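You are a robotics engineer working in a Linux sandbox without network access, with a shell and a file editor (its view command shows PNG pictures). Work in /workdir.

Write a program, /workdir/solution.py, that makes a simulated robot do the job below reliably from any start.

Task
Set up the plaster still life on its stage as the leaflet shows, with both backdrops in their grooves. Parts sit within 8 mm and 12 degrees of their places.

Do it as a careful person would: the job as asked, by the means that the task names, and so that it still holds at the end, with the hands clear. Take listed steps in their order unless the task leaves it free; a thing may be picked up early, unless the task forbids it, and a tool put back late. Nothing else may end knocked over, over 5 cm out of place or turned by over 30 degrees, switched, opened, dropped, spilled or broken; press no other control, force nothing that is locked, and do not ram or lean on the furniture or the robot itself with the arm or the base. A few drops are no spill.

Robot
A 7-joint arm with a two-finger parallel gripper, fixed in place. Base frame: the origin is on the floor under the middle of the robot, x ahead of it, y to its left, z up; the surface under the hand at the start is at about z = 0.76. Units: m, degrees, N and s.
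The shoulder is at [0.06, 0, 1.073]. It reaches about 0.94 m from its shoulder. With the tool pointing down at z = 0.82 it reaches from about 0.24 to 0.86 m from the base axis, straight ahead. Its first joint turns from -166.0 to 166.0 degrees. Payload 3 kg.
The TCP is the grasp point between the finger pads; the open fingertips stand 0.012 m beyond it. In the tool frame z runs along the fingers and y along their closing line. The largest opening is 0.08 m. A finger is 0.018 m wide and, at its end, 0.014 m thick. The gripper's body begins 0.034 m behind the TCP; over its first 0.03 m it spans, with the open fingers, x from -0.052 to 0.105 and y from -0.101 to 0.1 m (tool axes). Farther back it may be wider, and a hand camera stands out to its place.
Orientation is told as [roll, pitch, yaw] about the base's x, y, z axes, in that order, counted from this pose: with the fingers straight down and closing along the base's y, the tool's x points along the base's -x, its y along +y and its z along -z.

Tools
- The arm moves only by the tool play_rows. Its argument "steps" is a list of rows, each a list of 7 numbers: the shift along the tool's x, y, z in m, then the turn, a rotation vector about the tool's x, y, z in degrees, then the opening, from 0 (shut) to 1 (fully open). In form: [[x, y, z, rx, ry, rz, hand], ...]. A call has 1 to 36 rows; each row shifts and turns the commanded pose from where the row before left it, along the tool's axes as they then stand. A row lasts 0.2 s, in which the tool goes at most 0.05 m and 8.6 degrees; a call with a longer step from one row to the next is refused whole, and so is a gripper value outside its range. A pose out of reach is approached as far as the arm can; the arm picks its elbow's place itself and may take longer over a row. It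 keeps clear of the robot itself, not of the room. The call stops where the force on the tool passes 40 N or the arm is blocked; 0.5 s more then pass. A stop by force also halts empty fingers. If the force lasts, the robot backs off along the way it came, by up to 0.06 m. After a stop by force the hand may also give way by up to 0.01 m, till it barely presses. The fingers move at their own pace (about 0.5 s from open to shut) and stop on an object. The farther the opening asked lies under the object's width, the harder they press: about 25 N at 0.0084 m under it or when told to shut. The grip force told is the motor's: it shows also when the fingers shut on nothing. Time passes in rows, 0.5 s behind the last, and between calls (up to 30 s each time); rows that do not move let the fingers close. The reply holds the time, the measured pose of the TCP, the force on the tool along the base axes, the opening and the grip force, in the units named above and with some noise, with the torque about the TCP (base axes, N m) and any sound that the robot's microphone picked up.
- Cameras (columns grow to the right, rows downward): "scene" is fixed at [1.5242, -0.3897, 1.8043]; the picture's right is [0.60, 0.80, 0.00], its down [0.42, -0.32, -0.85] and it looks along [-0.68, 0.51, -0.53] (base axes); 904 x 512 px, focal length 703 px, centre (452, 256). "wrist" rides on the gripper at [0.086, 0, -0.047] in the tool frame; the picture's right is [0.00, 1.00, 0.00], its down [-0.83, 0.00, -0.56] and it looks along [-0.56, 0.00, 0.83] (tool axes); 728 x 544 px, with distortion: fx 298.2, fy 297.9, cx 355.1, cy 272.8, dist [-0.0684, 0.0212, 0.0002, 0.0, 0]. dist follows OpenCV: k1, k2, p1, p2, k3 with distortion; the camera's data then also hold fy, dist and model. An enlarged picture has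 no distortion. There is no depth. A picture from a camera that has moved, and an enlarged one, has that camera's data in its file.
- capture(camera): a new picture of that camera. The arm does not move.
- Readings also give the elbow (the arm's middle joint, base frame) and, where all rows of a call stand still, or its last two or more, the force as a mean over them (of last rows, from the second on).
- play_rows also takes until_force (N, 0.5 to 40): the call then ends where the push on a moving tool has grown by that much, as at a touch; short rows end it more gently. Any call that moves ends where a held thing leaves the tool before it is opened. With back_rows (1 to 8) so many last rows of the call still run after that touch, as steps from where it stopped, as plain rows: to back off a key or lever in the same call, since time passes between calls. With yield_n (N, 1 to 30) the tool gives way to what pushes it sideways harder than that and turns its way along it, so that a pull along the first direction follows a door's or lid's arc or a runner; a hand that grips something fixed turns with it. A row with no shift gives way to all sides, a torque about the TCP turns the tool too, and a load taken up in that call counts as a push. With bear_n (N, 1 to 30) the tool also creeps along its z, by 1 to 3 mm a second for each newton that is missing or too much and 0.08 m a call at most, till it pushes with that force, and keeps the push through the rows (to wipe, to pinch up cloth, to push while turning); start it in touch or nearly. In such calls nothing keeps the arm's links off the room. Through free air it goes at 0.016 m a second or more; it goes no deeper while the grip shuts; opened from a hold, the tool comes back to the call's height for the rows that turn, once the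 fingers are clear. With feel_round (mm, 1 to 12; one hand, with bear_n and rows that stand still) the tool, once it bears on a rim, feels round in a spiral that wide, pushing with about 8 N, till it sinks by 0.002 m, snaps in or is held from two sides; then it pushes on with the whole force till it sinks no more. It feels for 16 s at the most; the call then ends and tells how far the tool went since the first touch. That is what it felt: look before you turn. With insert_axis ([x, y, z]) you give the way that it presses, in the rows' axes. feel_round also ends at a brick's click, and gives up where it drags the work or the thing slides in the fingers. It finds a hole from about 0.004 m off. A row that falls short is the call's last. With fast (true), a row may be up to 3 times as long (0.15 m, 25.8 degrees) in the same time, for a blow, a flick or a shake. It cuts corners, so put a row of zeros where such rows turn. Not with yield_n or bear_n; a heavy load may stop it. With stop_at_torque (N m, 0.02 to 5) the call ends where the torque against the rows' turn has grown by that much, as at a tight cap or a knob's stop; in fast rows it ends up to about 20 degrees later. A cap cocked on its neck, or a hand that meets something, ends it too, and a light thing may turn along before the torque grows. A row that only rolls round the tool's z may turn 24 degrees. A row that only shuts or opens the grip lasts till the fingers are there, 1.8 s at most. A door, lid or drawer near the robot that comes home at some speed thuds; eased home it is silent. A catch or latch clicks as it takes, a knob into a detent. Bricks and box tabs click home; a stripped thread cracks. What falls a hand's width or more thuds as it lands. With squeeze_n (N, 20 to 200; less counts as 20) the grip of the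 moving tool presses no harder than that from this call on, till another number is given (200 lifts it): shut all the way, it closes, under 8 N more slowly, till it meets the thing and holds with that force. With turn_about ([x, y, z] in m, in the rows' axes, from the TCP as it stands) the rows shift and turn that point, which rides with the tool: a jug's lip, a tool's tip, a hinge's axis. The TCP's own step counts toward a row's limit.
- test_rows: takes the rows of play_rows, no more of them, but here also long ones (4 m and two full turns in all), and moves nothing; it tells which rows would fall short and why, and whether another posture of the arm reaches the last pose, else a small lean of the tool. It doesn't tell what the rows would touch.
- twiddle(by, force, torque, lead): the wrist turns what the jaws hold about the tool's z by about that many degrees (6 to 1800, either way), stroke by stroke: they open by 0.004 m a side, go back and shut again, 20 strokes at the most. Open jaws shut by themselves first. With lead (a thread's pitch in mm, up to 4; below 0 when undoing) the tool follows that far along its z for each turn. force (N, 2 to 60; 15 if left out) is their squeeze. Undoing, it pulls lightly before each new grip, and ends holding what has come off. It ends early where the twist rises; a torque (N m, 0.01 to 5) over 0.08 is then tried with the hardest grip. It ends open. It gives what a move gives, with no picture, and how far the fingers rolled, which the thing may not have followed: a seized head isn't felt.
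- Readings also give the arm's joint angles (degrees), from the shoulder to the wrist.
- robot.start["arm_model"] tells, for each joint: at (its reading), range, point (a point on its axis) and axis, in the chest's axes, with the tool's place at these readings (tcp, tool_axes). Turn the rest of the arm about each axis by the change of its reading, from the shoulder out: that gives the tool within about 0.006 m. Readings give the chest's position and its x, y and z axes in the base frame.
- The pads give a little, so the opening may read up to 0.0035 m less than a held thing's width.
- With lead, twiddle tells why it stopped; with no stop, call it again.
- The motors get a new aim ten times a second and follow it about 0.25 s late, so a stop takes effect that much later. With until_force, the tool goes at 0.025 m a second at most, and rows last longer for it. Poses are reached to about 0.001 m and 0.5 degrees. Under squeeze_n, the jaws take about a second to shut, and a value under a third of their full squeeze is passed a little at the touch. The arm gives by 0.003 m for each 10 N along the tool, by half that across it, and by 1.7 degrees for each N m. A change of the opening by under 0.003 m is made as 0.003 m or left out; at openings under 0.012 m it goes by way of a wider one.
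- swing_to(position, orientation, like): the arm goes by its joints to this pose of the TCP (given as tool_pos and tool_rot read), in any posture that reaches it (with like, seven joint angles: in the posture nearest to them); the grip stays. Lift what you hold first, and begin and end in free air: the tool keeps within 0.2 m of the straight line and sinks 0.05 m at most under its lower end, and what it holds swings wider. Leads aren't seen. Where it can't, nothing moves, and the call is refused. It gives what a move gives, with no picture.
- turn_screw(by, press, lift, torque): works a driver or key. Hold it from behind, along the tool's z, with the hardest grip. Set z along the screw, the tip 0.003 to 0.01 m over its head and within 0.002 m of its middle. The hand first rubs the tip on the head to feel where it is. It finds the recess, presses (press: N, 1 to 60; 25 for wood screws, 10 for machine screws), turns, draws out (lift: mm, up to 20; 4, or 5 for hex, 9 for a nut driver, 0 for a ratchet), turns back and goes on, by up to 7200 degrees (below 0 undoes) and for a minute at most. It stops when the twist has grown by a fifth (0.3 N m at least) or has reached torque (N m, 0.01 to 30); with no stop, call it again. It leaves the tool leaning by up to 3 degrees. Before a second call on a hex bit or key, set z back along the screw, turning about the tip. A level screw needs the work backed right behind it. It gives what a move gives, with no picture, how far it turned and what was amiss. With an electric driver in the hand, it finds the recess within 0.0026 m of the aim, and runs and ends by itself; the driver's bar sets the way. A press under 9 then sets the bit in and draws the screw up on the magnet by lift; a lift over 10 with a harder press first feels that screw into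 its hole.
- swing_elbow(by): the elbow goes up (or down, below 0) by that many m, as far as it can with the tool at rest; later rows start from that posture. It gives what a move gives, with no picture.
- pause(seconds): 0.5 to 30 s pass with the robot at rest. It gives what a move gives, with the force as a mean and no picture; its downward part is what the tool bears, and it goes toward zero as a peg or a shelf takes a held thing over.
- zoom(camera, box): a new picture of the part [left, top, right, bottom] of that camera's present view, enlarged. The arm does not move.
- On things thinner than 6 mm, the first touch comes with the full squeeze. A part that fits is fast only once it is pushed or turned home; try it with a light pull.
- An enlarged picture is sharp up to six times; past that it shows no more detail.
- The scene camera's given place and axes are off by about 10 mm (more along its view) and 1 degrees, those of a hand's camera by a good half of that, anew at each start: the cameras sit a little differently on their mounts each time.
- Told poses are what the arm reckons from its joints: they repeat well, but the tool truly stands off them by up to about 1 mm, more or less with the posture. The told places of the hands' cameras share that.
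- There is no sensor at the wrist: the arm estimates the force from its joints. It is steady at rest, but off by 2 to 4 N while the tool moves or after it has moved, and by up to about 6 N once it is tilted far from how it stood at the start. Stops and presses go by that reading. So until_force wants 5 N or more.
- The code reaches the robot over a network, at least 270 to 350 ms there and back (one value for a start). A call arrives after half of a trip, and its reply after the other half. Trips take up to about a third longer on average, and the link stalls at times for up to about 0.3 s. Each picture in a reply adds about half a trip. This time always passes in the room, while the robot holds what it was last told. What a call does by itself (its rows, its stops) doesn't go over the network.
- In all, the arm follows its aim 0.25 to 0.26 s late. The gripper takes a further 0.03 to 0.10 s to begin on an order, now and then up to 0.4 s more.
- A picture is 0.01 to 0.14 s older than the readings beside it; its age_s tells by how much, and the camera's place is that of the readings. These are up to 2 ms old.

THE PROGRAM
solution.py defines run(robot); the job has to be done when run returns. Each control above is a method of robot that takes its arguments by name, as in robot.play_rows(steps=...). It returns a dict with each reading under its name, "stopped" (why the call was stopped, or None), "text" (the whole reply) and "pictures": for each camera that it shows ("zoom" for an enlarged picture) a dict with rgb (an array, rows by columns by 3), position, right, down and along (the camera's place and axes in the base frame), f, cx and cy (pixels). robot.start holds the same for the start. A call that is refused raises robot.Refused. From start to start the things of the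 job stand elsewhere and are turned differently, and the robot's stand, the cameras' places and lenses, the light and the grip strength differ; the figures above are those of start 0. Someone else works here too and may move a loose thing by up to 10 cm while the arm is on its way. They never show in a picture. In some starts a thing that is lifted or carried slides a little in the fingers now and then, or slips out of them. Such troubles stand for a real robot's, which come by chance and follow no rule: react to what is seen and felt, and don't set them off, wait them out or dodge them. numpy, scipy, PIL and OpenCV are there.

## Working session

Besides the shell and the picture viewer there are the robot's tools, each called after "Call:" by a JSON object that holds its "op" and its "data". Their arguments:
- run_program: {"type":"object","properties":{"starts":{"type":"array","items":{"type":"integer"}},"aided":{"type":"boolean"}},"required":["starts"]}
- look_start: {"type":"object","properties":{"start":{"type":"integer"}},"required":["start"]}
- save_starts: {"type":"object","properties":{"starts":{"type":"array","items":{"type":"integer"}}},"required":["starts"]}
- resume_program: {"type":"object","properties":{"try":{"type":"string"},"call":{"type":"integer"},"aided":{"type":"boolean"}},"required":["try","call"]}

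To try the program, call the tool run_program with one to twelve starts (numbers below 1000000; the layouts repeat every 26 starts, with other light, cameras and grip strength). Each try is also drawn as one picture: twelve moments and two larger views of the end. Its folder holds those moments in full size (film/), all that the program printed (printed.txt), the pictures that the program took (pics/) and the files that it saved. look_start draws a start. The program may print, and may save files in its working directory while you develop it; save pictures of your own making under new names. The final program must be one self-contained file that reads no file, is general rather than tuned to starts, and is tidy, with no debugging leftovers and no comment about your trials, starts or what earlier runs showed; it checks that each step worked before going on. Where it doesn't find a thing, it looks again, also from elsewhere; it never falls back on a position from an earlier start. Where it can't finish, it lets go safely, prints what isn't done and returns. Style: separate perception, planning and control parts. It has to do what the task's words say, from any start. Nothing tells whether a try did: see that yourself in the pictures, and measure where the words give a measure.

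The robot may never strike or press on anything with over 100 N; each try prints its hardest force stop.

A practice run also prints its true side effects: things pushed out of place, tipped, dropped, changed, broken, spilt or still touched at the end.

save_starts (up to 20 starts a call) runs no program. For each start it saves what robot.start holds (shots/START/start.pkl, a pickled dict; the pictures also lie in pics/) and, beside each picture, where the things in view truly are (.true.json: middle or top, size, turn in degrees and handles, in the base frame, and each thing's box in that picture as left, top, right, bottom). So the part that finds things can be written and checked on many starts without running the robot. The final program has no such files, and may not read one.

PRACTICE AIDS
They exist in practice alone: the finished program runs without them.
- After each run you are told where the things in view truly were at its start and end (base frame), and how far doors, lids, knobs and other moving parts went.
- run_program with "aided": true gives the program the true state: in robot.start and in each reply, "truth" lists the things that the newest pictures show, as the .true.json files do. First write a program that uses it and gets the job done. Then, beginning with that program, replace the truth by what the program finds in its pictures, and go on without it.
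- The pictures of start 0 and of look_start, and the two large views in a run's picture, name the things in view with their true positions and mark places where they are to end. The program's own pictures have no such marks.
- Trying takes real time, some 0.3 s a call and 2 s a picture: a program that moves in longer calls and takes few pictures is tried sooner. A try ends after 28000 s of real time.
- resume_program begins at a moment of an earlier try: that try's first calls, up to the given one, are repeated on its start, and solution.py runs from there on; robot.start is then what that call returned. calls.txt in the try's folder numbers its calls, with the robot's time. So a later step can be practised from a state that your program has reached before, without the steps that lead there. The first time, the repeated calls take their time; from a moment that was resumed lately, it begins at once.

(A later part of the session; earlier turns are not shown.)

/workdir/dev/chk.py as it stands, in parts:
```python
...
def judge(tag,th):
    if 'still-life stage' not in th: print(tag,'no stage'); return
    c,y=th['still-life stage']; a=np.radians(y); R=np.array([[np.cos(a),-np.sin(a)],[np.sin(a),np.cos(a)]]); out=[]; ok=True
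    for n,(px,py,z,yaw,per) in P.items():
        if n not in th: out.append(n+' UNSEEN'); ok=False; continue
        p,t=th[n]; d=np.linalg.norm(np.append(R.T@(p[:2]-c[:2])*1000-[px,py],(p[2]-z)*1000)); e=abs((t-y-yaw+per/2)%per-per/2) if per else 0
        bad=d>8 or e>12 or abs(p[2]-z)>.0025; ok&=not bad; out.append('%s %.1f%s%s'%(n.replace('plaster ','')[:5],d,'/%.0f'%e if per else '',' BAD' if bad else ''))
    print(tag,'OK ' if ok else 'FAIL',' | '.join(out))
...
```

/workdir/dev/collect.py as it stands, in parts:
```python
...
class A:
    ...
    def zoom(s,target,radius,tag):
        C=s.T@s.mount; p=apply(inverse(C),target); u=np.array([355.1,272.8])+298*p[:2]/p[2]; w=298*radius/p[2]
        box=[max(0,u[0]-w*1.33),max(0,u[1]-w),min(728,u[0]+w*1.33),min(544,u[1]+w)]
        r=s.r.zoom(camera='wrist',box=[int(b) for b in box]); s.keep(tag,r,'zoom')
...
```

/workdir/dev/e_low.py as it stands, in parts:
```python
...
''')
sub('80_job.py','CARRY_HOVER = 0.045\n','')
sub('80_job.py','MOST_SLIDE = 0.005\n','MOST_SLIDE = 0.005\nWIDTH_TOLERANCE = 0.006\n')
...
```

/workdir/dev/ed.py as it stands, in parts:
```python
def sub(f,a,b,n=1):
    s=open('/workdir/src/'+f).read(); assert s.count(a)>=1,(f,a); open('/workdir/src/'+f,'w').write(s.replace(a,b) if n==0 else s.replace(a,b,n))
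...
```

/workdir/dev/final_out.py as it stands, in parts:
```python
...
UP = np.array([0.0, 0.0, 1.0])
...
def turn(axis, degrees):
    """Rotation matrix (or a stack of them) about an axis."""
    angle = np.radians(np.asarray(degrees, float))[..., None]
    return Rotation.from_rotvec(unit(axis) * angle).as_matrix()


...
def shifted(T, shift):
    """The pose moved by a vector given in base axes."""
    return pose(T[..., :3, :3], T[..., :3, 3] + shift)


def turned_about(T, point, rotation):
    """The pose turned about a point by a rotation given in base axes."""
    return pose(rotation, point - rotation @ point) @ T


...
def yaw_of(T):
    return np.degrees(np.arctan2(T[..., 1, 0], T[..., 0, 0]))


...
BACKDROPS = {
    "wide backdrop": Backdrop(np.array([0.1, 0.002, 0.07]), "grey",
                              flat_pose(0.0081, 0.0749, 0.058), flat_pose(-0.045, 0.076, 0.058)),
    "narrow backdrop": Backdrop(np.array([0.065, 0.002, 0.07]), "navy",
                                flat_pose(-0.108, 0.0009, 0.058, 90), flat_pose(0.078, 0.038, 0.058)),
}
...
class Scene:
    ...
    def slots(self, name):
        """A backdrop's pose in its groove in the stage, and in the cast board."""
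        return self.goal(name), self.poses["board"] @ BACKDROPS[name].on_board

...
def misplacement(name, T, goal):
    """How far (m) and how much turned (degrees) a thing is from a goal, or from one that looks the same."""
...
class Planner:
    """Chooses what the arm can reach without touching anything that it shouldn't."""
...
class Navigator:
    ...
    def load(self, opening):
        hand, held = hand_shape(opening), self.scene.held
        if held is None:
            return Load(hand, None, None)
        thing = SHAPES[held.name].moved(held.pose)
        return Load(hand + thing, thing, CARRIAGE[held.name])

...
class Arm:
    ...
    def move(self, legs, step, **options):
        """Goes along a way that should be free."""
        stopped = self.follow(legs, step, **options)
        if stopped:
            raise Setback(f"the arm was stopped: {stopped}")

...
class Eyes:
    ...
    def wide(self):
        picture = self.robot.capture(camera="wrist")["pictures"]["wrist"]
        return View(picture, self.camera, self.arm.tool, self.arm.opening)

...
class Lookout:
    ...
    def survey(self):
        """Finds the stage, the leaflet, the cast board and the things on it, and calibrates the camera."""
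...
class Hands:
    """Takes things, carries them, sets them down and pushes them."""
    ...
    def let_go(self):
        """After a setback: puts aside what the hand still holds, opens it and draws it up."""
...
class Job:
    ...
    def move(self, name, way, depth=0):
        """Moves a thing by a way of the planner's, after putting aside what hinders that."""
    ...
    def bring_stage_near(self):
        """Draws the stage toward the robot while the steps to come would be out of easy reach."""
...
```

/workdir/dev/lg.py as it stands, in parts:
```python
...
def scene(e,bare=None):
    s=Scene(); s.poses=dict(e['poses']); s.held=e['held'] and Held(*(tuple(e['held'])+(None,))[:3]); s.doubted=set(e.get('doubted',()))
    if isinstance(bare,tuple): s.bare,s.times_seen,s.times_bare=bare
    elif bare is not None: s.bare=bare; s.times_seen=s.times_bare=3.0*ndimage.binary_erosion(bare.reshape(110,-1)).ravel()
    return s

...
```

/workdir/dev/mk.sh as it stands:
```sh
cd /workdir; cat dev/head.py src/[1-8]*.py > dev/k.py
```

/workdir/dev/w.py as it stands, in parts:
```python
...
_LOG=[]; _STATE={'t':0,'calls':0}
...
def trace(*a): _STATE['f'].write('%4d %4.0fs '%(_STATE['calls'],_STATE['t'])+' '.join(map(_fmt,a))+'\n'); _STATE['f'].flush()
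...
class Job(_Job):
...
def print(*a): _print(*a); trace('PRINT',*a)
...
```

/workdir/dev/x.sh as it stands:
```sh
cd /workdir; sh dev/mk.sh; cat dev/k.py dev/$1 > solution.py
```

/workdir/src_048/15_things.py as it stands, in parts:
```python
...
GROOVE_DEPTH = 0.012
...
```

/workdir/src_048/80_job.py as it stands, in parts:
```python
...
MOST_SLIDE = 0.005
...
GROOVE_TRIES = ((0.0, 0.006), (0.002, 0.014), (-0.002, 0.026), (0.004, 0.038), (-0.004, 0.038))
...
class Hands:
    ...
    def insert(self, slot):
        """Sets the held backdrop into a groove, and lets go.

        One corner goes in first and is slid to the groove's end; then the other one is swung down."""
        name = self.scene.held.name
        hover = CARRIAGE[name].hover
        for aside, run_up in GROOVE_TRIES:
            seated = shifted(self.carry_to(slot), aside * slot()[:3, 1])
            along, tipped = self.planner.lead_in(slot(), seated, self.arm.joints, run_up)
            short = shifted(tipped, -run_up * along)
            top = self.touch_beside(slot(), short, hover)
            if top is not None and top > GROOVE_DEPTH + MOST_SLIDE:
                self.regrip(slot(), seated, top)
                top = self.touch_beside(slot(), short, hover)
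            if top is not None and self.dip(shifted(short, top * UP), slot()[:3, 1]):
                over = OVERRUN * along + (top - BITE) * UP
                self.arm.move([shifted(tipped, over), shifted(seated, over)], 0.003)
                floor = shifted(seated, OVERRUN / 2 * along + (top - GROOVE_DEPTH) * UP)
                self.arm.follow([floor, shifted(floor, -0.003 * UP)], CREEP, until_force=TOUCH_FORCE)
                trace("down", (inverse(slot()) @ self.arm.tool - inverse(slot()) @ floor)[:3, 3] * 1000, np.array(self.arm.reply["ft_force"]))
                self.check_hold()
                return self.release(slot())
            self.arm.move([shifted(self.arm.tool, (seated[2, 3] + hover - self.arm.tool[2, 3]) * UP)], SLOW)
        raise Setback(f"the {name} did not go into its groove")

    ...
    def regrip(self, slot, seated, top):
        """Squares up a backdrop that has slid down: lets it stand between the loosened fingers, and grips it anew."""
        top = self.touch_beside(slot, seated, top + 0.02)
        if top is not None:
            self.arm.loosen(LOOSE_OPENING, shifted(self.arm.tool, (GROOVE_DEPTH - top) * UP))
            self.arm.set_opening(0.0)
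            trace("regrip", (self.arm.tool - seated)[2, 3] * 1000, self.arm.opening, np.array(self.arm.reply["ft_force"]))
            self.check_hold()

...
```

```bash
cd /workdir/dev; cat > c2.py <<'E'
# compact rows: start | stage x y yaw | wide x y z yaw | narrow | cube | tube x y z | cone | ball | prism x y z yaw
import sys,numpy as np
sys.argv=sys.argv[:1]; src=open('chk.py').read().split('if len(sys.argv)')[0]; exec(src)
for line in sys.stdin:
    f=[list(map(float,p.split())) for p in line.split('|')]
    th={'still-life stage':(np.array(f[1][:2]+[769])/1000,f[1][2])}
    for n,v in zip(P,f[2:]): th[n]=(np.array(v[:3])/1000,v[3] if len(v)>3 else 0)
    judge(int(f[0][0]),th)
E
python c2.py <<'E'
220|765 115 -43|824 166 836 -43|689 186 836 -133|745 163 802 76|829 95 812|745 165 866|829 95 864|742 73 804 16
221|553 593 -6|569 665 836 -6|445 604 836 -96|508 619 802 -156|617 614 812|508 620 866|617 614 864|560 546 804 174
222|509 538 -179|503 460 836 1|614 539 836 91|558 517 802 31|447 508 812|558 517 866|447 508 864|498 583 804 61
224|477 539 -178|471 468 836 -178|588 543 836 -88|527 519 802 -148|415 508 812|526 519 866|415 508 864|463 582 804 -178
225|481 587 31|447 657 836 31|390 532 836 -59|429 582 802 -119|519 642 812|428 582 866|519 642 864|516 556 804 -29
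226|457 649 -167|466 572 836 13|566 674 836 103|509 640 802 43|403 608 812|509 640 866|403 608 864|434 690 804 -107
227|629 520 16|616 597 836 16|525 492 836 -75|577 529 802 -135|682 563 812|578 528 866|682 563 864|653 480 804 -164
228|503 544 -15|530 614 836 -15|397 573 836 -105|463 578 802 105|570 556 812|462 578 866|570 556 864|503 498 804 -75
229|556 539 -93|626 527 836 87|562 650 836 177|580 586 802 -63|581 475 812|582 585 866|581 475 864|511 529 804 27
230|402 540 -158|422 468 836 22|504 580 836 -68|455 538 802 52|355 491 812|455 539 866|355 491 864|374 576 804 -98
231|623 86 136|568 41 836 -44|699 12 836 -134|643 36 802 167|557 108 812|644 36 866|557 108 864|646 127 804 17
E
cat ../runs/049_start223/calls.txt | awk '{printf "%s:%s:%s ", $1,int($2),substr($4,1,1)} END{print ""}' | cut -c1-1900; ls ../runs/049_start223/pics | grep png | sed -n 20,60p | tr '\n' ' '
```

```text
220 OK  wide  2.7/0 | narro 4.1/0 | cube 1.6/1 | tube 1.7 | cone 0.6 | ball 1.7 | prism 2.2/1
221 OK  wide  1.6/0 | narro 1.4/0 | cube 1.9/0 | tube 1.5 | cone 0.9 | ball 1.5 | prism 1.8/0
222 OK  wide  3.1/0 | narro 3.0/0 | cube 1.2/0 | tube 0.4 | cone 1.2 | ball 0.4 | prism 2.0/0
224 OK  wide  4.2/0 | narro 3.2/0 | cube 1.7/0 | tube 0.9 | cone 1.2 | ball 0.9 | prism 0.9/0
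225 OK  wide  2.9/0 | narro 2.0/0 | cube 1.0/0 | tube 1.8 | cone 0.1 | ball 1.8 | prism 2.1/0
226 OK  wide  2.2/0 | narro 3.9/0 | cube 2.5/0 | tube 1.1 | cone 2.5 | ball 1.1 | prism 1.5/0
227 OK  wide  2.8/0 | narro 0.9/1 | cube 0.6/1 | tube 2.3 | cone 1.7 | ball 2.3 | prism 0.9/0
228 OK  wide  0.3/0 | narro 1.9/0 | cube 0.8/0 | tube 0.5 | cone 0.7 | ball 0.5 | prism 0.3/0
229 OK  wide  4.4/0 | narro 3.2/0 | cube 1.4/0 | tube 0.8 | cone 1.0 | ball 0.8 | prism 0.4/0
230 OK  wide  0.7/0 | narro 1.6/0 | cube 1.2/0 | tube 1.1 | cone 2.2 | ball 1.1 | prism 0.6/0
231 OK  wide  4.3/0 | narro 2.0/0 | cube 1.3/1 | tube 1.3 | cone 2.3 | ball 1.3 | prism 1.3/1
1:4:p 2:4:c 3:9:p 4:9:c 5:16:p 6:16:z 7:23:p 8:23:z 9:31:p 10:35:p 11:35:z 12:39:p 13:39:z 14:43:p 15:43:z 16:49:p 17:50:z 18:54:p 19:54:z 20:61:p 21:61:z 22:65:p 23:66:z 24:76:p 25:76:z 26:83:p 27:83:z 28:86:p 29:91:p 30:91:z 31:93:p 32:96:p 33:97:p 34:101:p 35:109:p 36:109:z 37:112:p 38:112:z 39:115:p 40:121:p 41:122:p 42:124:p 43:125:p 44:128:p 45:132:p 46:135:p 47:136:p 48:139:p 49:141:p 50:144:p 51:144:z 52:149:p 53:150:z 54:156:p 55:157:z 56:162:p 57:162:z 58:165:p 59:169:p 60:169:z 61:171:p 62:174:p 63:175:p 64:177:p 65:178:p 66:182:p 67:188:p 68:189:z 69:191:p 70:192:z 71:195:p 72:200:p 73:202:p 74:204:p 75:205:p 76:207:p 77:209:p 78:214:p 79:215:p 80:222:p 81:224:p 82:226:p 83:227:p 84:228:z 85:231:p 86:236:p 87:238:p 88:239:p 89:242:p 90:246:p 91:248:p 92:254:p 93:256:p 94:258:p 95:260:p 96:261:z 97:264:p 98:269:p 99:271:p 100:272:p 101:274:p 102:275:p 103:278:p 104:282:p 105:284:p 106:291:p 107:292:p 108:294:p 109:296:p 110:297:z 111:300:p 112:304:p 113:306:p 114:308:p 115:309:p 116:311:p 117:313:p 118:318:p 119:320:p 120:326:p 121:328:p 122:330:p 123:332:p 124:332:z 125:335:p 126:340:p 127:342:p 128:343:p 129:345:p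 130:347:p 131:352:p 132:354:p 133:360:p 134:362:p 135:364:p 136:366:p 137:372:p 138:372:z 139:375:p 140:375:z 141:378:p 142:383:p 143:385:p 144:387:p 145:388:p 146:390:p 147:392:p 148:396:p 149:398:p 150:404:p 151:406:p 152:408:p 153:410:p 154:410:z 155:413:p 156:415:p 157:416:p 158:419:p 159:422:p 160:423:p 161:426:p 162:427:p 163:429:p 164:432:p 165:434:p 166:438:p 167:438:z 168:443:p 169:443:z 170:448:p 171:448:z 172:454:p 173:455:z 174:459:p 175:459:z 176:468:p 177:468:z 178:473:p 179:473:z 180:478:p 181:478:z 182:488:p 183:488:z 184:493:p 185:493:z 186:496:p 187:496:z 188:500:p 189:500:z 190:513:p 191:514:z 192:520:p 193:520:z 194:524:p 195:524:z 196:530:p 197:530:z 198:534:p 199:534:z 200:547:p 201:547:z 202:553:p 203:553:z 204:557:p 205:5
072_zoom.png 074_zoom.png 077_zoom.png 080_zoom.png 090_zoom.png 093_zoom.png 110_zoom.png 124_zoom.png 140_zoom.png 156_zoom.png 172_zoom.png 175_zoom.png 190_zoom.png 205_zoom.png 207_zoom.png 209_zoom.png 211_zoom.png 213_zoom.png 216_zoom.png 218_zoom.png 220_zoom.png 222_zoom.png 225_zoom.png 227_zoom.png 229_zoom.png 231_zoom.png 234_zoom.png 236_zoom.png 238_zoom.png 240_zoom.png 242_zoom.png 245_zoom.png 247_zoom.png 249_zoom.png 251_zoom.png 254_zoom.png 256_zoom.png 258_zoom.png 260_zoom.png 262_zoom.png 264_zoom.png 
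```

```bash
cd /workdir/dev; python - <<'E'
import cv2,glob,numpy as np
d='/workdir/runs/049_start223/'
fs=[d+'pics/%03d_zoom.png'%k for k in (80,90,93,110,124,140,156,172,175,190)]+sorted(glob.glob(d+'film/*.png'))
print([f.split('/')[-1] for f in fs[10:]])
fs=fs[:10]+[f for f in fs[10:] if 200<int(f.split('_')[-1][:-5])<440][:2]
ims=[]
for f in fs:
    i=cv2.resize(cv2.imread(f),(400,300)); cv2.putText(i,f.split('/')[-1][:7],(8,24),0,.7,(0,0,255),2); ims.append(i)
while len(ims)%4: ims.append(ims[0]*0)
cv2.imwrite('s.png',np.vstack([np.hstack(ims[k:k+4]) for k in range(0,len(ims),4)]))
E
```

```text
['00_0s.png', '01_32s.png', '02_61s.png', '03_96s.png', '04_123s.png', '05_162s.png', '06_214s.png', '07_269s.png', '08_336s.png', '09_414s.png', '10_520s.png', '11_628s.png']
```

View /workdir/dev/s.png

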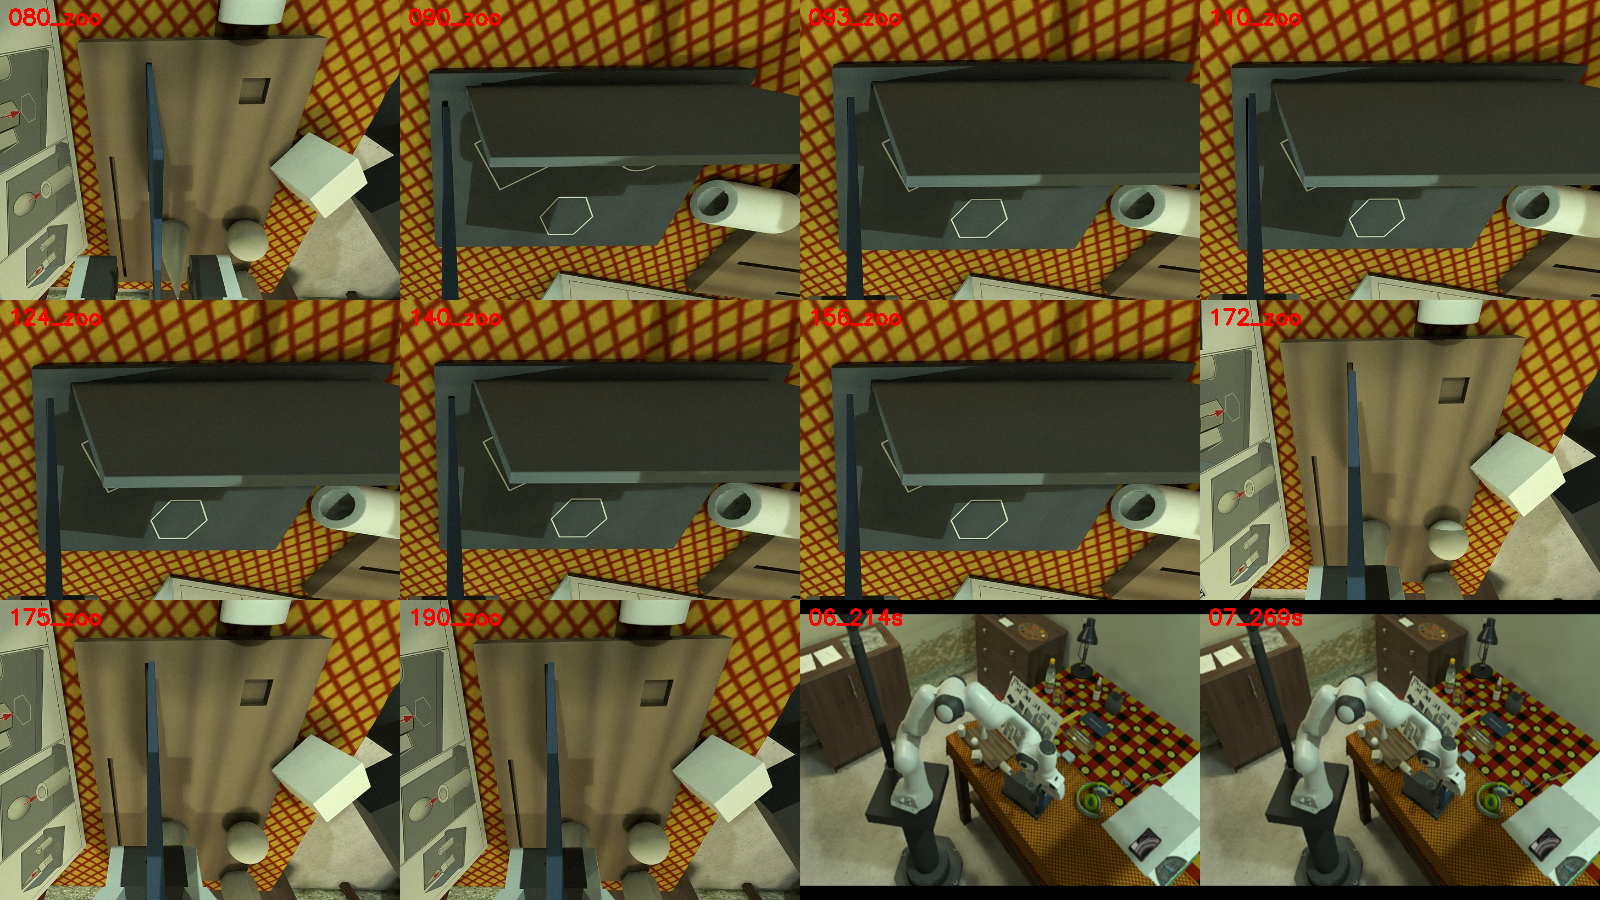

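```bash
cd /workdir/dev; cat > w9.py <<'E'
CAP=470
_dip=Hands.dip
def _truth(self,name):
    self.lookout.eyes.wide(); t=_LOG[-1]['truth']
    return [x for x in t if isinstance(x,dict) and name in x.get('name','')]
_tb0=Hands.touch_beside
def dip(self,mouth,across):
    ok=_dip(self,mouth,across)
    if not ok:
        T=self.arm.tool@self.scene.held.pose
        for t in _truth(self,self.scene.held.name): trace('INHAND off in plate',(np.array(t['centre'])-T[:3,3])@T[:3,:3]*1000,'tilt',t['tilt'],t['foot_top_z'])
        for t in _LOG[-1]['truth']:
            if 'stage' in t['name']: trace('STAGE',np.array(t['centre'])*1000,t['yaw'],self.scene.poses['stage'][:3,3]*1000,yaw_of(self.scene.poses['stage']))
    return ok
Hands.dip=dip
E
cat wrap.py w9.py > w.py; sh x.sh w.py
```

```text
(no output)
```

Call:
{"op": "run_program", "data": {"starts": [223], "aided": true}}

```text
start 223: the program ran to its end; ended at 476 s after 177 calls; force stops 0; side effects: sl cone is still touched; picture: runs/050_start223/film.png
truly, at the start (base frame, m): still-life stage middle [0.644, 0.083, 0.769], turned 149.0 degrees; wide backdrop middle [0.393, 0.452, 0.834], turned -42.0 degrees; narrow backdrop middle [0.459, 0.342, 0.834], turned -42.0 degrees; plaster cube middle [0.332, 0.248, 0.794], turned -180.0 degrees; plaster tube middle [0.509, 0.205, 0.781], turned 48.0 degrees; plaster cone middle [0.345, 0.412, 0.816], turned 60.0 degrees; plaster ball middle [0.299, 0.343, 0.798], turned 117.0 degrees; plaster prism middle [0.204, 0.406, 0.802], turned -59.0 degrees; cast board middle [0.375, 0.365, 0.768], turned -42.0 degrees; still-life leaflet middle [0.606, 0.44, 0.893], turned -45.0 degrees; shavings tray middle [0.425, 0.636, 0.783], turned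 -45.0 degrees
truly, at the end (base frame, m): still-life stage middle [0.642, 0.083, 0.769], turned 148.0 degrees; wide backdrop middle [0.595, 0.021, 0.836], turned -32.0 degrees; narrow backdrop middle [0.735, 0.026, 0.836], turned -122.0 degrees; plaster cube middle [0.672, 0.039, 0.802], turned -93.0 degrees; plaster tube middle [0.574, 0.093, 0.812], turned 43.0 degrees; plaster cone middle [0.673, 0.039, 0.896], turned 2.0 degrees; plaster ball middle [0.299, 0.343, 0.798], turned 117.0 degrees; plaster prism middle [0.204, 0.406, 0.802], turned -59.0 degrees; plain ear cup middle [0.977, 0.056, 0.801], turned to 0.0 degrees (shut 0.0, open 95.0); folding headphones middle [0.994, 0.093, 0.784], turned -45.0 degrees; headphones power key middle [1.019, 0.116, 0.831], slid to -0.0 (shut 0.0, open 0.001); eraser case lid middle [0.861, 0.338, 0.787], turned to -0.0 degrees (shut 0.0, open 120.0); eraser case middle [0.863, 0.34, 0.773], turned -45.0 degrees; keyed ear cup middle [1.026, 0.137, 0.8], turned to 0.0 degrees (shut 0.0, open 95.0); still-life leaflet middle [0.606, 0.44, 0.893], turned -45.0 degrees
truly, parts that move: eraser case lid turns from 0 (shut) to 120 (open) degrees: -0 at the start, -0 to -0 on the way, -0 at the end; sharpener crank turns from 0 (shut) to 360 (open) degrees: 0 at the start, 0 to 0 on the way, 0 at the end; plain ear cup turns from 0 (shut) to 95 (open) degrees: 0 at the start, 0 to 0 on the way, 0 at the end; keyed ear cup turns from 0 (shut) to 95 (open) degrees: 0 at the start, 0 to 0 on the way, 0 at the end; headphones power key slides from 0 (shut) to 1 (open) mm: -0 at the start, -0 to -0 on the way, -0 at the end
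Gave up (_Cap): .
```

```bash
cd /workdir/dev; sed -n '/STEP wide/,$p' ../runs/050_start223/trace.txt | grep -v "follow \(ball\|cone\|prism\|cube\|tube\)" | cut -c1-150 | head -70
```

```text
  23   70s STEP wide backdrop
  23   70s wish None
  27   94s follow board 2 1.86 [-0.832,-0.293,0.] 0.0044
  27   94s seat wide backdrop [0.707,0.402,0.294,0.462] [0.055,0.307,0.]
  27   94s follow wide backdrop 2 2.02 [-0.,-0.,0.] 1.71e-06
  27   94s plan wide backdrop True 0.225 [63.,0.,43.] 0 Transfer 0 0
  30  101s follow board 1 2.4 [-0.765,-0.859,0.] 0.0706
  33  108s grip wide backdrop 0.0037 0.004 [0.2,-0.3,1.6]
  34  112s carry 0.00573 0 140
  36  120s follow stage 1 2.56 [1.7,0.9,0.] 0.0504
  38  123s follow stage 1 2.58 [0.396,0.009,0.] 0.013
  40  132s beside 12.1 True
  44  140s dip 0.838 -6.8 [-2.4,-0.7,-0.8]
  46  147s down [0.321,-0.332,0.149] [-0.9,0.1,1.7]
  53  163s follow stage 2 1.65 [-1.8,2.2,0.] 0.826
  53  163s seat wide backdrop [0.735,0.343,0.287,0.379] [-0.7,3.2,0.]
  53  163s follow wide backdrop 2 2.1 [0.,0.,0.] 3.42e-06
  53  163s placed wide backdrop (1.14e-16,2.7e-06)
  53  163s STEP narrow backdrop
  57  175s follow board 2 2.05 [1.5,1.5,0.] 0.0171
  57  175s seat narrow backdrop [0.798,0.308,0.317,0.477] [0.079,0.155,0.]
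  57  175s follow narrow backdrop 2 2.28 [-0.,-0.,0.] 4.18e-06
  57  175s plan narrow backdrop True 0.0675 [-24.5,0.,43.] 0 Transfer 0 0
  60  182s follow board 1 2.25 [-0.448,-0.473,0.] 0.0495
  65  192s grip narrow backdrop 0.0035 0.004 [-0.6,-0.6,-1.1]
  66  196s carry 0 0 101
  68  202s follow stage 1 2.02 [0.513,0.393,0.] 0.438
  70  205s follow stage 1 1.8 [-0.103,-0.737,0.] 0.207
  72  214s beside 11.3 True
  76  222s dip -0.0921 -6.5 [-1.,-1.7,0.4]
  78  229s down [0.137,0.327,0.701] [-2.6,-0.2,2.3]
  85  248s follow stage 2 1.78 [-1.038,-0.45,0.] 0.795
  85  248s seat narrow backdrop [0.704,0.317,0.309,0.387] [-0.679,1.193,0.]
  85  248s follow narrow backdrop 2 2.01 [0.,-0.,0.] 4.52e-06
  85  248s placed narrow backdrop (1.21e-16,3.42e-06)
  85  248s STEP cube
  89  258s plan cube True 5.75 [5.1,0.,6.1] 40 Transfer 29.8 0
  97  275s grip cube 0.0478 0.048 [-0.3,0.1,0.8]
  98  278s carry 1 40 95.4
 100  286s follow stage 1 2.4 [0.511,-0.139,0.] 0.118
 104  296s set down [0.8,0.4,-2.] [-2.4,-0.2,1.6] True
 111  309s follow stage 2 2.39 [-0.679,-0.325,0.] 0.101
 111  309s placed cube (0.0017,0.083)
 113  315s follow stage 1 1.92 [-1.231,-0.487,0.] 0.0649
 121  336s follow stage 2 2.24 [1.147,0.453,0.] 0.1
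 121  336s pushed [-1.8,-18.6,0.]
 123  340s follow stage 1 2.12 [-1.004,-0.72,0.] 0.245
 131  360s follow stage 2 2.17 [0.956,0.928,0.] 0.0705
 131  360s pushed [-1.015,-0.421,0.]
 131  360s STEP tube
 135  369s plan tube True 8.87 [-3.8,0.,21.2] 50 Transfer 40.4 0
 143  387s grip tube 0.0403 0.042 [-3.4,0.2,0.8]
 144  390s carry 4.16 50 86.7
 148  406s set down [-0.5,-0.1,1.7] [-1.6,0.,3.] True
 155  422s placed tube (0.000686,0)
 155  422s STEP cone
 159  431s plan cone True 3.21 [0.,0.,12.] 0 Transfer 0.933 0
 167  449s grip cone 0.0208 0.0214 [-1.2,0.3,0.8]
 168  452s carry 2.67 0 114
 170  460s follow stage 1 1.52 [1.095,0.055,0.] 0.941
 172  463s follow stage 1 1.43 [0.013,-0.075,0.] 0.11
 176  473s CAP
 176  473s PRINT Gave up (_Cap): .
 177  475s CAP
 177  475s real 525 cpu 58.4
```

```bash
cd /workdir; cat > solution.py <<'E'
def run(robot):
    s=robot.start
    print(s['text'].replace('\n',' | ')[:330], s['stopped'])
    r=robot.capture(camera='wrist')
    for t in r['truth']:
        if 'backdrop' in t['name'] or 'stage' in t['name']: print(t)
    robot.zoom(camera='scene',box=[400,180,700,400])
E
cd dev; python - <<'E'
import cv2,glob,numpy as np,json
a=['/workdir/runs/049_start223/pics/%03d_zoom.png'%k for k in (93,110)]
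fs=sorted(glob.glob('/workdir/runs/050_start223/pics/*zoom.png'),key=lambda f:int(f.split('/')[-1][:3]))
print([f.split('/')[-1][:3] for f in fs[18:28]])
for f in a+fs[22:25]:
    j=json.load(open(f[:-3]+'json')); print(f[-12:],{k:(np.round(v,4).tolist() if not isinstance(v,str) else v) for k,v in j.items() if k in('position','f','cx','cy','along')})
E
```

```text
['080', '090', '092', '108', '111', '113', '115', '119', '128', '138']
093_zoom.png {'position': [0.679, -0.067, 0.9682], 'along': [0.293, 0.481, -0.8263], 'f': 484.4, 'cx': 87.2, 'cy': 355.0}
110_zoom.png {'position': [0.6788, -0.0672, 0.9686], 'along': [0.2859, 0.4826, -0.8279], 'f': 483.3, 'cx': 88.7, 'cy': 352.2}
111_zoom.png {'position': [0.8536, -0.1757, 1.1064], 'along': [-0.33, 0.5607, -0.7595], 'f': 779.6, 'cx': 369.6, 'cy': 236.9}
113_zoom.png {'position': [0.396, 0.1468, 1.0169], 'along': [-0.2245, 0.3883, -0.8938], 'f': 612.9, 'cx': 336.7, 'cy': 272.1}
115_zoom.png {'position': [0.2316, 0.3135, 1.0182], 'along': [0.3902, -0.2218, -0.8936], 'f': 621.5, 'cx': 376.3, 'cy': 277.6}
```

Call:
{"op": "resume_program", "data": {"try": "049_start223", "call": 77, "aided": true}}

```text
start 223: the program ran to its end; ended at 211 s after 2 calls; force stops 0; side effects: sl side is still touched; picture: runs/051_start223/film.png
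truly, at the start (base frame, m): still-life stage middle [0.644, 0.083, 0.769], turned 149.0 degrees; wide backdrop middle [0.393, 0.452, 0.834], turned -42.0 degrees; narrow backdrop middle [0.459, 0.342, 0.834], turned -42.0 degrees; plaster cube middle [0.332, 0.248, 0.794], turned -180.0 degrees; plaster tube middle [0.509, 0.205, 0.781], turned 48.0 degrees; plaster cone middle [0.345, 0.412, 0.816], turned 60.0 degrees; plaster ball middle [0.299, 0.343, 0.798], turned 117.0 degrees; plaster prism middle [0.204, 0.406, 0.802], turned -59.0 degrees; cast board middle [0.375, 0.365, 0.768], turned -42.0 degrees; still-life leaflet middle [0.606, 0.44, 0.893], turned -45.0 degrees; shavings tray middle [0.425, 0.636, 0.783], turned -45.0 degrees
truly, at the end (base frame, m): still-life stage middle [0.643, 0.084, 0.769], turned 149.0 degrees; wide backdrop middle [0.598, 0.025, 0.836], turned -31.0 degrees; narrow backdrop middle [0.733, 0.024, 0.849], turned -122.0 degrees; plaster cube middle [0.331, 0.248, 0.794], turned -180.0 degrees; plaster tube middle [0.509, 0.205, 0.781], turned 48.0 degrees; plaster cone middle [0.345, 0.412, 0.816], turned 60.0 degrees; plaster ball middle [0.299, 0.343, 0.798], turned 117.0 degrees; plaster prism middle [0.204, 0.406, 0.802], turned -59.0 degrees; plain ear cup middle [0.977, 0.056, 0.801], turned to 0.0 degrees (shut 0.0, open 95.0); folding headphones middle [0.994, 0.093, 0.784], turned -45.0 degrees; headphones power key middle [1.019, 0.116, 0.831], slid to -0.0 (shut 0.0, open 0.001); white eraser chip middle [1.035, 0.048, 0.762], turned -45.0 degrees; keyed ear cup middle [1.026, 0.137, 0.8], turned to 0.0 degrees (shut 0.0, open 95.0); eraser case lid middle [0.861, 0.338, 0.787], turned to -0.0 degrees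 (shut 0.0, open 120.0); eraser case middle [0.863, 0.34, 0.773], turned -45.0 degrees
truly, parts that move: eraser case lid turns from 0 (shut) to 120 (open) degrees: -0 at the start, -0 to -0 on the way, -0 at the end; plain ear cup turns from 0 (shut) to 95 (open) degrees: 0 at the start, 0 to 0 on the way, 0 at the end; keyed ear cup turns from 0 (shut) to 95 (open) degrees: 0 at the start, 0 to 0 on the way, 0 at the end; headphones power key slides from 0 (shut) to 1 (open) mm: -0 at the start, -0 to -0 on the way, -0 at the end
time_s: 209.5 | tool_pos: [0.7189, 0.0006, 0.8985] | tool_rot: [0.0, -6.1, 58.3] | ft_force: [-1.3, -2.2, 1.1] | ft_torque: [0.22, -0.11, 0.01] | finger_gap: 0.0035 | grip_force: 37.7 | joint angles: [13.5, 30.4, -15.7, 104.2, 18.8, 44.6, -71.5] | elbow: [0.2868, 0.031, 1.3051] | joints allow a turn about the tool's z of: [210.0 stopped in row 8: the force on the tool changed by as much as was asked; the commanded pose now lies on the row's line, as far along as the tool got
{'name': 'still-life stage', 'centre': [0.643, 0.084, 0.769], 'size': [0.24, 0.17, 0.018], 'yaw': 149.0, 'tilt': 0, 'foot_top_z': [0.76, 0.778]}
{'name': 'wide backdrop', 'centre': [0.598, 0.025, 0.836], 'size': [0.2, 0.004, 0.14], 'yaw': -31.0, 'tilt': 0, 'foot_top_z': [0.766, 0.906]}
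{'name': 'narrow backdrop', 'centre': [0.733, 0.024, 0.849], 'size': [0.13, 0.004, 0.14], 'yaw': -122.0, 'tilt': 0, 'foot_top_z': [0.778, 0.919]}
```

Call:
{"op": "resume_program", "data": {"try": "049_start223", "call": 71, "aided": true}}

```text
start 223: the program ran to its end; ended at 196 s after 2 calls; force stops 0; side effects: sl side is still touched; picture: runs/052_start223/film.png
truly, at the start (base frame, m): still-life stage middle [0.644, 0.083, 0.769], turned 149.0 degrees; wide backdrop middle [0.393, 0.452, 0.834], turned -42.0 degrees; narrow backdrop middle [0.459, 0.342, 0.834], turned -42.0 degrees; plaster cube middle [0.332, 0.248, 0.794], turned -180.0 degrees; plaster tube middle [0.509, 0.205, 0.781], turned 48.0 degrees; plaster cone middle [0.345, 0.412, 0.816], turned 60.0 degrees; plaster ball middle [0.299, 0.343, 0.798], turned 117.0 degrees; plaster prism middle [0.204, 0.406, 0.802], turned -59.0 degrees; cast board middle [0.375, 0.365, 0.768], turned -42.0 degrees; still-life leaflet middle [0.606, 0.44, 0.893], turned -45.0 degrees; shavings tray middle [0.425, 0.636, 0.783], turned -45.0 degrees
truly, at the end (base frame, m): still-life stage middle [0.643, 0.084, 0.769], turned 149.0 degrees; wide backdrop middle [0.598, 0.025, 0.836], turned -31.0 degrees; narrow backdrop middle [0.726, 0.029, 0.876], turned -122.0 degrees; plaster cube middle [0.331, 0.248, 0.794], turned -180.0 degrees; plaster tube middle [0.509, 0.205, 0.781], turned 48.0 degrees; plaster cone middle [0.345, 0.412, 0.816], turned 60.0 degrees; plaster ball middle [0.299, 0.343, 0.798], turned 117.0 degrees; plaster prism middle [0.204, 0.406, 0.802], turned -59.0 degrees; plain ear cup middle [0.977, 0.056, 0.801], turned to 0.0 degrees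 (shut 0.0, open 95.0); folding headphones middle [0.994, 0.093, 0.784], turned -45.0 degrees; headphones power key middle [1.019, 0.116, 0.831], slid to -0.0 (shut 0.0, open 0.001); keyed ear cup middle [1.026, 0.137, 0.8], turned to 0.0 degrees (shut 0.0, open 95.0); white eraser chip middle [1.035, 0.048, 0.762], turned -45.0 degrees; eraser case lid middle [0.861, 0.338, 0.787], turned to -0.0 degrees (shut 0.0, open 120.0); eraser case middle [0.863, 0.34, 0.773], turned -45.0 degrees; still-life leaflet middle [0.606, 0.44, 0.893], turned -45.0 degrees
truly, parts that move: eraser case lid turns from 0 (shut) to 120 (open) degrees: -0 at the start, -0 to -0 on the way, -0 at the end; plain ear cup turns from 0 (shut) to 95 (open) degrees: 0 at the start, 0 to 0 on the way, 0 at the end; keyed ear cup turns from 0 (shut) to 95 (open) degrees: 0 at the start, 0 to 0 on the way, 0 at the end; headphones power key slides from 0 (shut) to 1 (open) mm: -0 at the start, -0 to -0 on the way, -0 at the end
time_s: 195.3 | tool_pos: [0.7123, 0.0063, 0.9267] | tool_rot: [-0.1, -5.6, 58.4] | ft_force: [-1.0, -1.0, 0.2] | ft_torque: [0.01, -0.1, 0.01] | finger_gap: 0.0035 | grip_force: 37.7 | joint angles: [15.5, 26.9, -17.4, 105.3, 17.2, 47.0, -69.8] | elbow: [0.2718, 0.033, 1.3191] | joints allow a turn about the tool's z of: [210.0 None
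{'name': 'still-life stage', 'centre': [0.643, 0.084, 0.769], 'size': [0.24, 0.17, 0.018], 'yaw': 149.0, 'tilt': 0, 'foot_top_z': [0.76, 0.778]}
{'name': 'wide backdrop', 'centre': [0.598, 0.025, 0.836], 'size': [0.2, 0.004, 0.14], 'yaw': -31.0, 'tilt': 0, 'foot_top_z': [0.766, 0.906]}
{'name': 'narrow backdrop', 'centre': [0.726, 0.029, 0.877], 'size': [0.13, 0.004, 0.14], 'yaw': -122.0, 'tilt': 0, 'foot_top_z': [0.806, 0.947]}
```

Call:
{"op": "resume_program", "data": {"try": "049_start223", "call": 72, "aided": true}}

```text
start 223: the program ran to its end; ended at 202 s after 2 calls; force stops 0; side effects: sl side is still touched; picture: runs/053_start223/film.png
truly, at the start (base frame, m): still-life stage middle [0.644, 0.083, 0.769], turned 149.0 degrees; wide backdrop middle [0.393, 0.452, 0.834], turned -42.0 degrees; narrow backdrop middle [0.459, 0.342, 0.834], turned -42.0 degrees; plaster cube middle [0.332, 0.248, 0.794], turned -180.0 degrees; plaster tube middle [0.509, 0.205, 0.781], turned 48.0 degrees; plaster cone middle [0.345, 0.412, 0.816], turned 60.0 degrees; plaster ball middle [0.299, 0.343, 0.798], turned 117.0 degrees; plaster prism middle [0.204, 0.406, 0.802], turned -59.0 degrees; cast board middle [0.375, 0.365, 0.768], turned -42.0 degrees; still-life leaflet middle [0.606, 0.44, 0.893], turned -45.0 degrees; shavings tray middle [0.425, 0.636, 0.783], turned -45.0 degrees
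truly, at the end (base frame, m): still-life stage middle [0.643, 0.084, 0.769], turned 149.0 degrees; wide backdrop middle [0.598, 0.025, 0.836], turned -31.0 degrees; narrow backdrop middle [0.726, 0.029, 0.848], turned -122.0 degrees; plaster cube middle [0.331, 0.248, 0.794], turned -180.0 degrees; plaster tube middle [0.509, 0.205, 0.781], turned 48.0 degrees; plaster cone middle [0.345, 0.412, 0.816], turned 60.0 degrees; plaster ball middle [0.299, 0.343, 0.798], turned 117.0 degrees; plaster prism middle [0.204, 0.406, 0.802], turned -59.0 degrees; plain ear cup middle [0.977, 0.056, 0.801], turned to 0.0 degrees (shut 0.0, open 95.0); folding headphones middle [0.994, 0.093, 0.784], turned -45.0 degrees; headphones power key middle [1.019, 0.116, 0.831], slid to -0.0 (shut 0.0, open 0.001); keyed ear cup middle [1.026, 0.137, 0.8], turned to 0.0 degrees (shut 0.0, open 95.0); white eraser chip middle [1.035, 0.048, 0.762], turned -45.0 degrees; eraser case lid middle [0.861, 0.338, 0.787], turned to -0.0 degrees (shut 0.0, open 120.0); eraser case middle [0.863, 0.34, 0.773], turned -45.0 degrees; still-life leaflet middle [0.606, 0.44, 0.893], turned -45.0 degrees
truly, parts that move: plain ear cup turns from 0 (shut) to 95 (open) degrees: 0 at the start, 0 to 0 on the way, 0 at the end; headphones power key slides from 0 (shut) to 1 (open) mm: -0 at the start, -0 to -0 on the way, -0 at the end; keyed ear cup turns from 0 (shut) to 95 (open) degrees: 0 at the start, 0 to 0 on the way, 0 at the end; eraser case lid turns from 0 (shut) to 120 (open) degrees: -0 at the start, -0 to -0 on the way, -0 at the end
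time_s: 200.6 | tool_pos: [0.7129, 0.0064, 0.8983] | tool_rot: [-0.1, -5.6, 58.4] | ft_force: [-1.7, -1.9, 0.4] | ft_torque: [0.1, -0.13, 0.02] | finger_gap: 0.0035 | grip_force: 37.7 | joint angles: [14.7, 29.6, -16.2, 105.6, 18.3, 44.1, -70.7] | elbow: [0.2838, 0.035, 1.3091] | joints allow a turn about the tool's z of: [210.0 stopped in row 22: the force on the tool changed by as much as was asked; the commanded pose now lies on the row's line, as far along as the tool got
{'name': 'still-life stage', 'centre': [0.643, 0.084, 0.769], 'size': [0.24, 0.17, 0.018], 'yaw': 149.0, 'tilt': 0, 'foot_top_z': [0.76, 0.778]}
{'name': 'wide backdrop', 'centre': [0.598, 0.025, 0.836], 'size': [0.2, 0.004, 0.14], 'yaw': -31.0, 'tilt': 0, 'foot_top_z': [0.766, 0.906]}
{'name': 'narrow backdrop', 'centre': [0.726, 0.029, 0.848], 'size': [0.13, 0.004, 0.14], 'yaw': -122.0, 'tilt': 0, 'foot_top_z': [0.778, 0.918]}
```

```bash
cd /workdir/dev; cat wrap_slide.py | head -30; python - <<'E'
from ed import *
sub('80_job.py','''        One corner goes in first and is slid to the groove's end; then the other one is swung down."""''','''        One corner goes in first and is slid to the groove's end; then the other one is swung down.
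        If it hangs low, or the corner has missed, it is squared up in the fingers before the next try."""''')
sub('80_job.py','''        for aside, run_up in GROOVE_TRIES:''','''        for misses, (aside, run_up) in enumerate(GROOVE_TRIES):''')
sub('80_job.py','''            if top is not None and top > GROOVE_DEPTH + MOST_SLIDE:''','''            if top is not None and (misses or top > GROOVE_DEPTH + MOST_SLIDE):''')
sub('80_job.py','''Squares up a backdrop that has slid down: lets it stand between the loosened fingers, and grips it anew.''','''Squares up a backdrop that may have slid: lets it stand between the loosened fingers, and grips it anew.''')
E
grep -n "def fit_in_slot" -A32 ../src/30_finding.py; grep -n "GROOVE\|^STAGE\|^BOARD" ../src/15_things.py
```

```text
def _drill(self):
    self.lookout.survey(); self.bring_stage_near()
    errs=[(14,0),(25,6),(25,-6),(20,10),(20,-10),(0,4),(0,-4),(30,0),(14,-3),(14,3)]
    k=int(abs(self.scene.poses['stage'][0,3])*1000)%10; errs=iter(errs[k:]+errs[:k]+[(0,0)]*30)
    real=self.hands.take
    def take(name,plan):
        dz,rot=next(errs) if fresh.pop() else (0,0); fresh.append(False)
        dz=min(dz,(0.07-plan.grasp.tool[2,3])*1000+7); trace('INJECT',dz,rot)
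        T=plan.pick.tool; T=shifted(turned_about(T,T[:3,3],turn(plan.pick.place[:3,1],rot*(1 if dz>10 else 0.6))),dz/1000*UP)
        real(name,plan._replace(pick=plan.pick._replace(tool=T)))
    self.hands.take=take
    for name,way,i in [(n,w,i) for w,i in ((Planner.way_to_stage,0),(Planner.way_aside,1),(Planner.way_to_stage,0)) for n in BACKDROPS]:
        fresh=[True]
        for _ in range(3):
            try: self.move(name,way)
            except Setback as s: print('Setback',s); self.hands.let_go(); continue
            d,a=misplacement(name,self.scene.poses[name],self.scene.slots(name)[i])
            if d<0.004 and a<1: break
Job.run=_drill
156:def fit_in_slot(name, slot, views, screens):
157-    """A backdrop that stands at a groove: seated in it, with either end still up, or on top; and its support.
158-
159-    It is given upright, however it leans in the groove's play."""
160-    cocked = np.degrees(GROOVE_DEPTH / (2 * BACKDROPS[name].half[0]))
161-    leans = pose(turn(EX, [-2, 0, 2]), np.outer([1, 0, -1], 0.002 * EY))
162-    freedom = np.vstack([ON_LEVEL, np.append(np.zeros(3), slot[:3, 0])])
163-    seatings = ((0, 0, [0]), (cocked, 0.5, [-0.003, -0.012]), (-cocked, 0.5, [0.003, 0.012]), (0, 1, [0]))
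164-    fits = []
165-    for tip, rise, starts in seatings:
166-        seat = slot @ pose(turn(EY, tip), rise * GROOVE_DEPTH * UP)
167-        guesses = shifted(seat, np.outer(starts, slot[:3, 0]))[:, None] @ leans
168-        T, support = best_fit(OUTLINES[name], guesses, views, (0.007,) + FINE + (0.0015,), freedom, screens)
169-        along, across, _ = apply(inverse(slot), T[:3, 3])
170-        support *= ramp(abs(across), 0.012, 0.008) * ramp(abs(along) / (0.02 if rise else 0.004), 1.6, 1)
171-        if rise == 1:
172-            seat = flat_pose(*T[:3, 3], yaw_of(T))
173-        elif rise:
174-            seat = shifted(seat, along * slot[:3, 0])
175-        fits.append((support * (1.0 if rise else 1.2), seat, T, support))
176-    _, upright, T, support = max(fits, key=lambda fit: fit[0])
177-    trace("seat", name, np.array([f[3] for f in fits]), (inverse(slot) @ T)[:3, 3] * 1000)
178-    return upright, support * backdrop_fill(name, T, views, screens)
179-
180-
181-def fit_loose_backdrop(name, guesses, stage, views, screens, solids):
182-    """The best fit of a backdrop that is in no groove, and its support.
183-
184-    It has to rest on something, and must not cover marks of the stage that show."""
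185-    half = BACKDROPS[name].half
186-    fits = fit_poses(OUTLINES[name], guesses, views, COARSE, FREE, screens)
187-    supports = edge_support(OUTLINES[name], fits, views, 0.001, screens)
188-    marks = [(view, match_edges(view, OUTLINES["stage"][0], stage[None], 0.002, screens)) for view in views]
87:STAGE = span((-120, 120), (-85, 85), (-18, 0))
88:BOARD = span((-160, 160), (-95, 95), (-16, 0))
89:STAGE_TOP = TABLE + 0.018
90:BOARD_TOP = TABLE + 0.016
92:GROOVE_DEPTH = 0.012
93:GROOVE_HALF_WIDTH = 0.0023
94:GROOVE_END_PLAY = 0.0007
96:BOARD_POCKET = np.array([0.12, -0.047, 0.0])
```

```bash
cd /workdir/dev; cat > w10.py <<'E'
CAP=800
def _drill(self):
    self.lookout.survey(); self.bring_stage_near()
    errs=[(7,6),(7,-6),(3,9),(3,-9),(0,13),(0,-13),(5,4),(5,-4),(10,8),(10,-8)]
    k=int(abs(self.scene.poses['stage'][0,3])*1000)%10; errs=iter(errs[k:]+errs[:k]+[(0,0)]*30)
    real=self.hands.take
    def take(name,plan):
        dz,rot=next(errs) if fresh.pop() else (0,0); fresh.append(False)
        dz=min(dz,(0.07-plan.grasp.tool[2,3])*1000+7); trace('INJECT',dz,rot)
        T=plan.pick.tool; T=shifted(turned_about(T,T[:3,3],turn(plan.pick.place[:3,1],rot)),dz/1000*UP)
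        real(name,plan._replace(pick=plan.pick._replace(tool=T)))
    self.hands.take=take
    for name,way,i in [(n,w,i) for w,i in ((Planner.way_to_stage,0),(Planner.way_aside,1)) for n in BACKDROPS][:3]:
        fresh=[True]
        for _ in range(3):
            try: self.move(name,way)
            except Setback as s: print('Setback',s); self.hands.let_go(); continue
            d,a=misplacement(name,self.scene.poses[name],self.scene.slots(name)[i])
            if d<0.004 and a<1: break
Job.run=_drill
E
cat wrap.py w10.py > w.py; sh x.sh w.py
```

```text
(no output)
```

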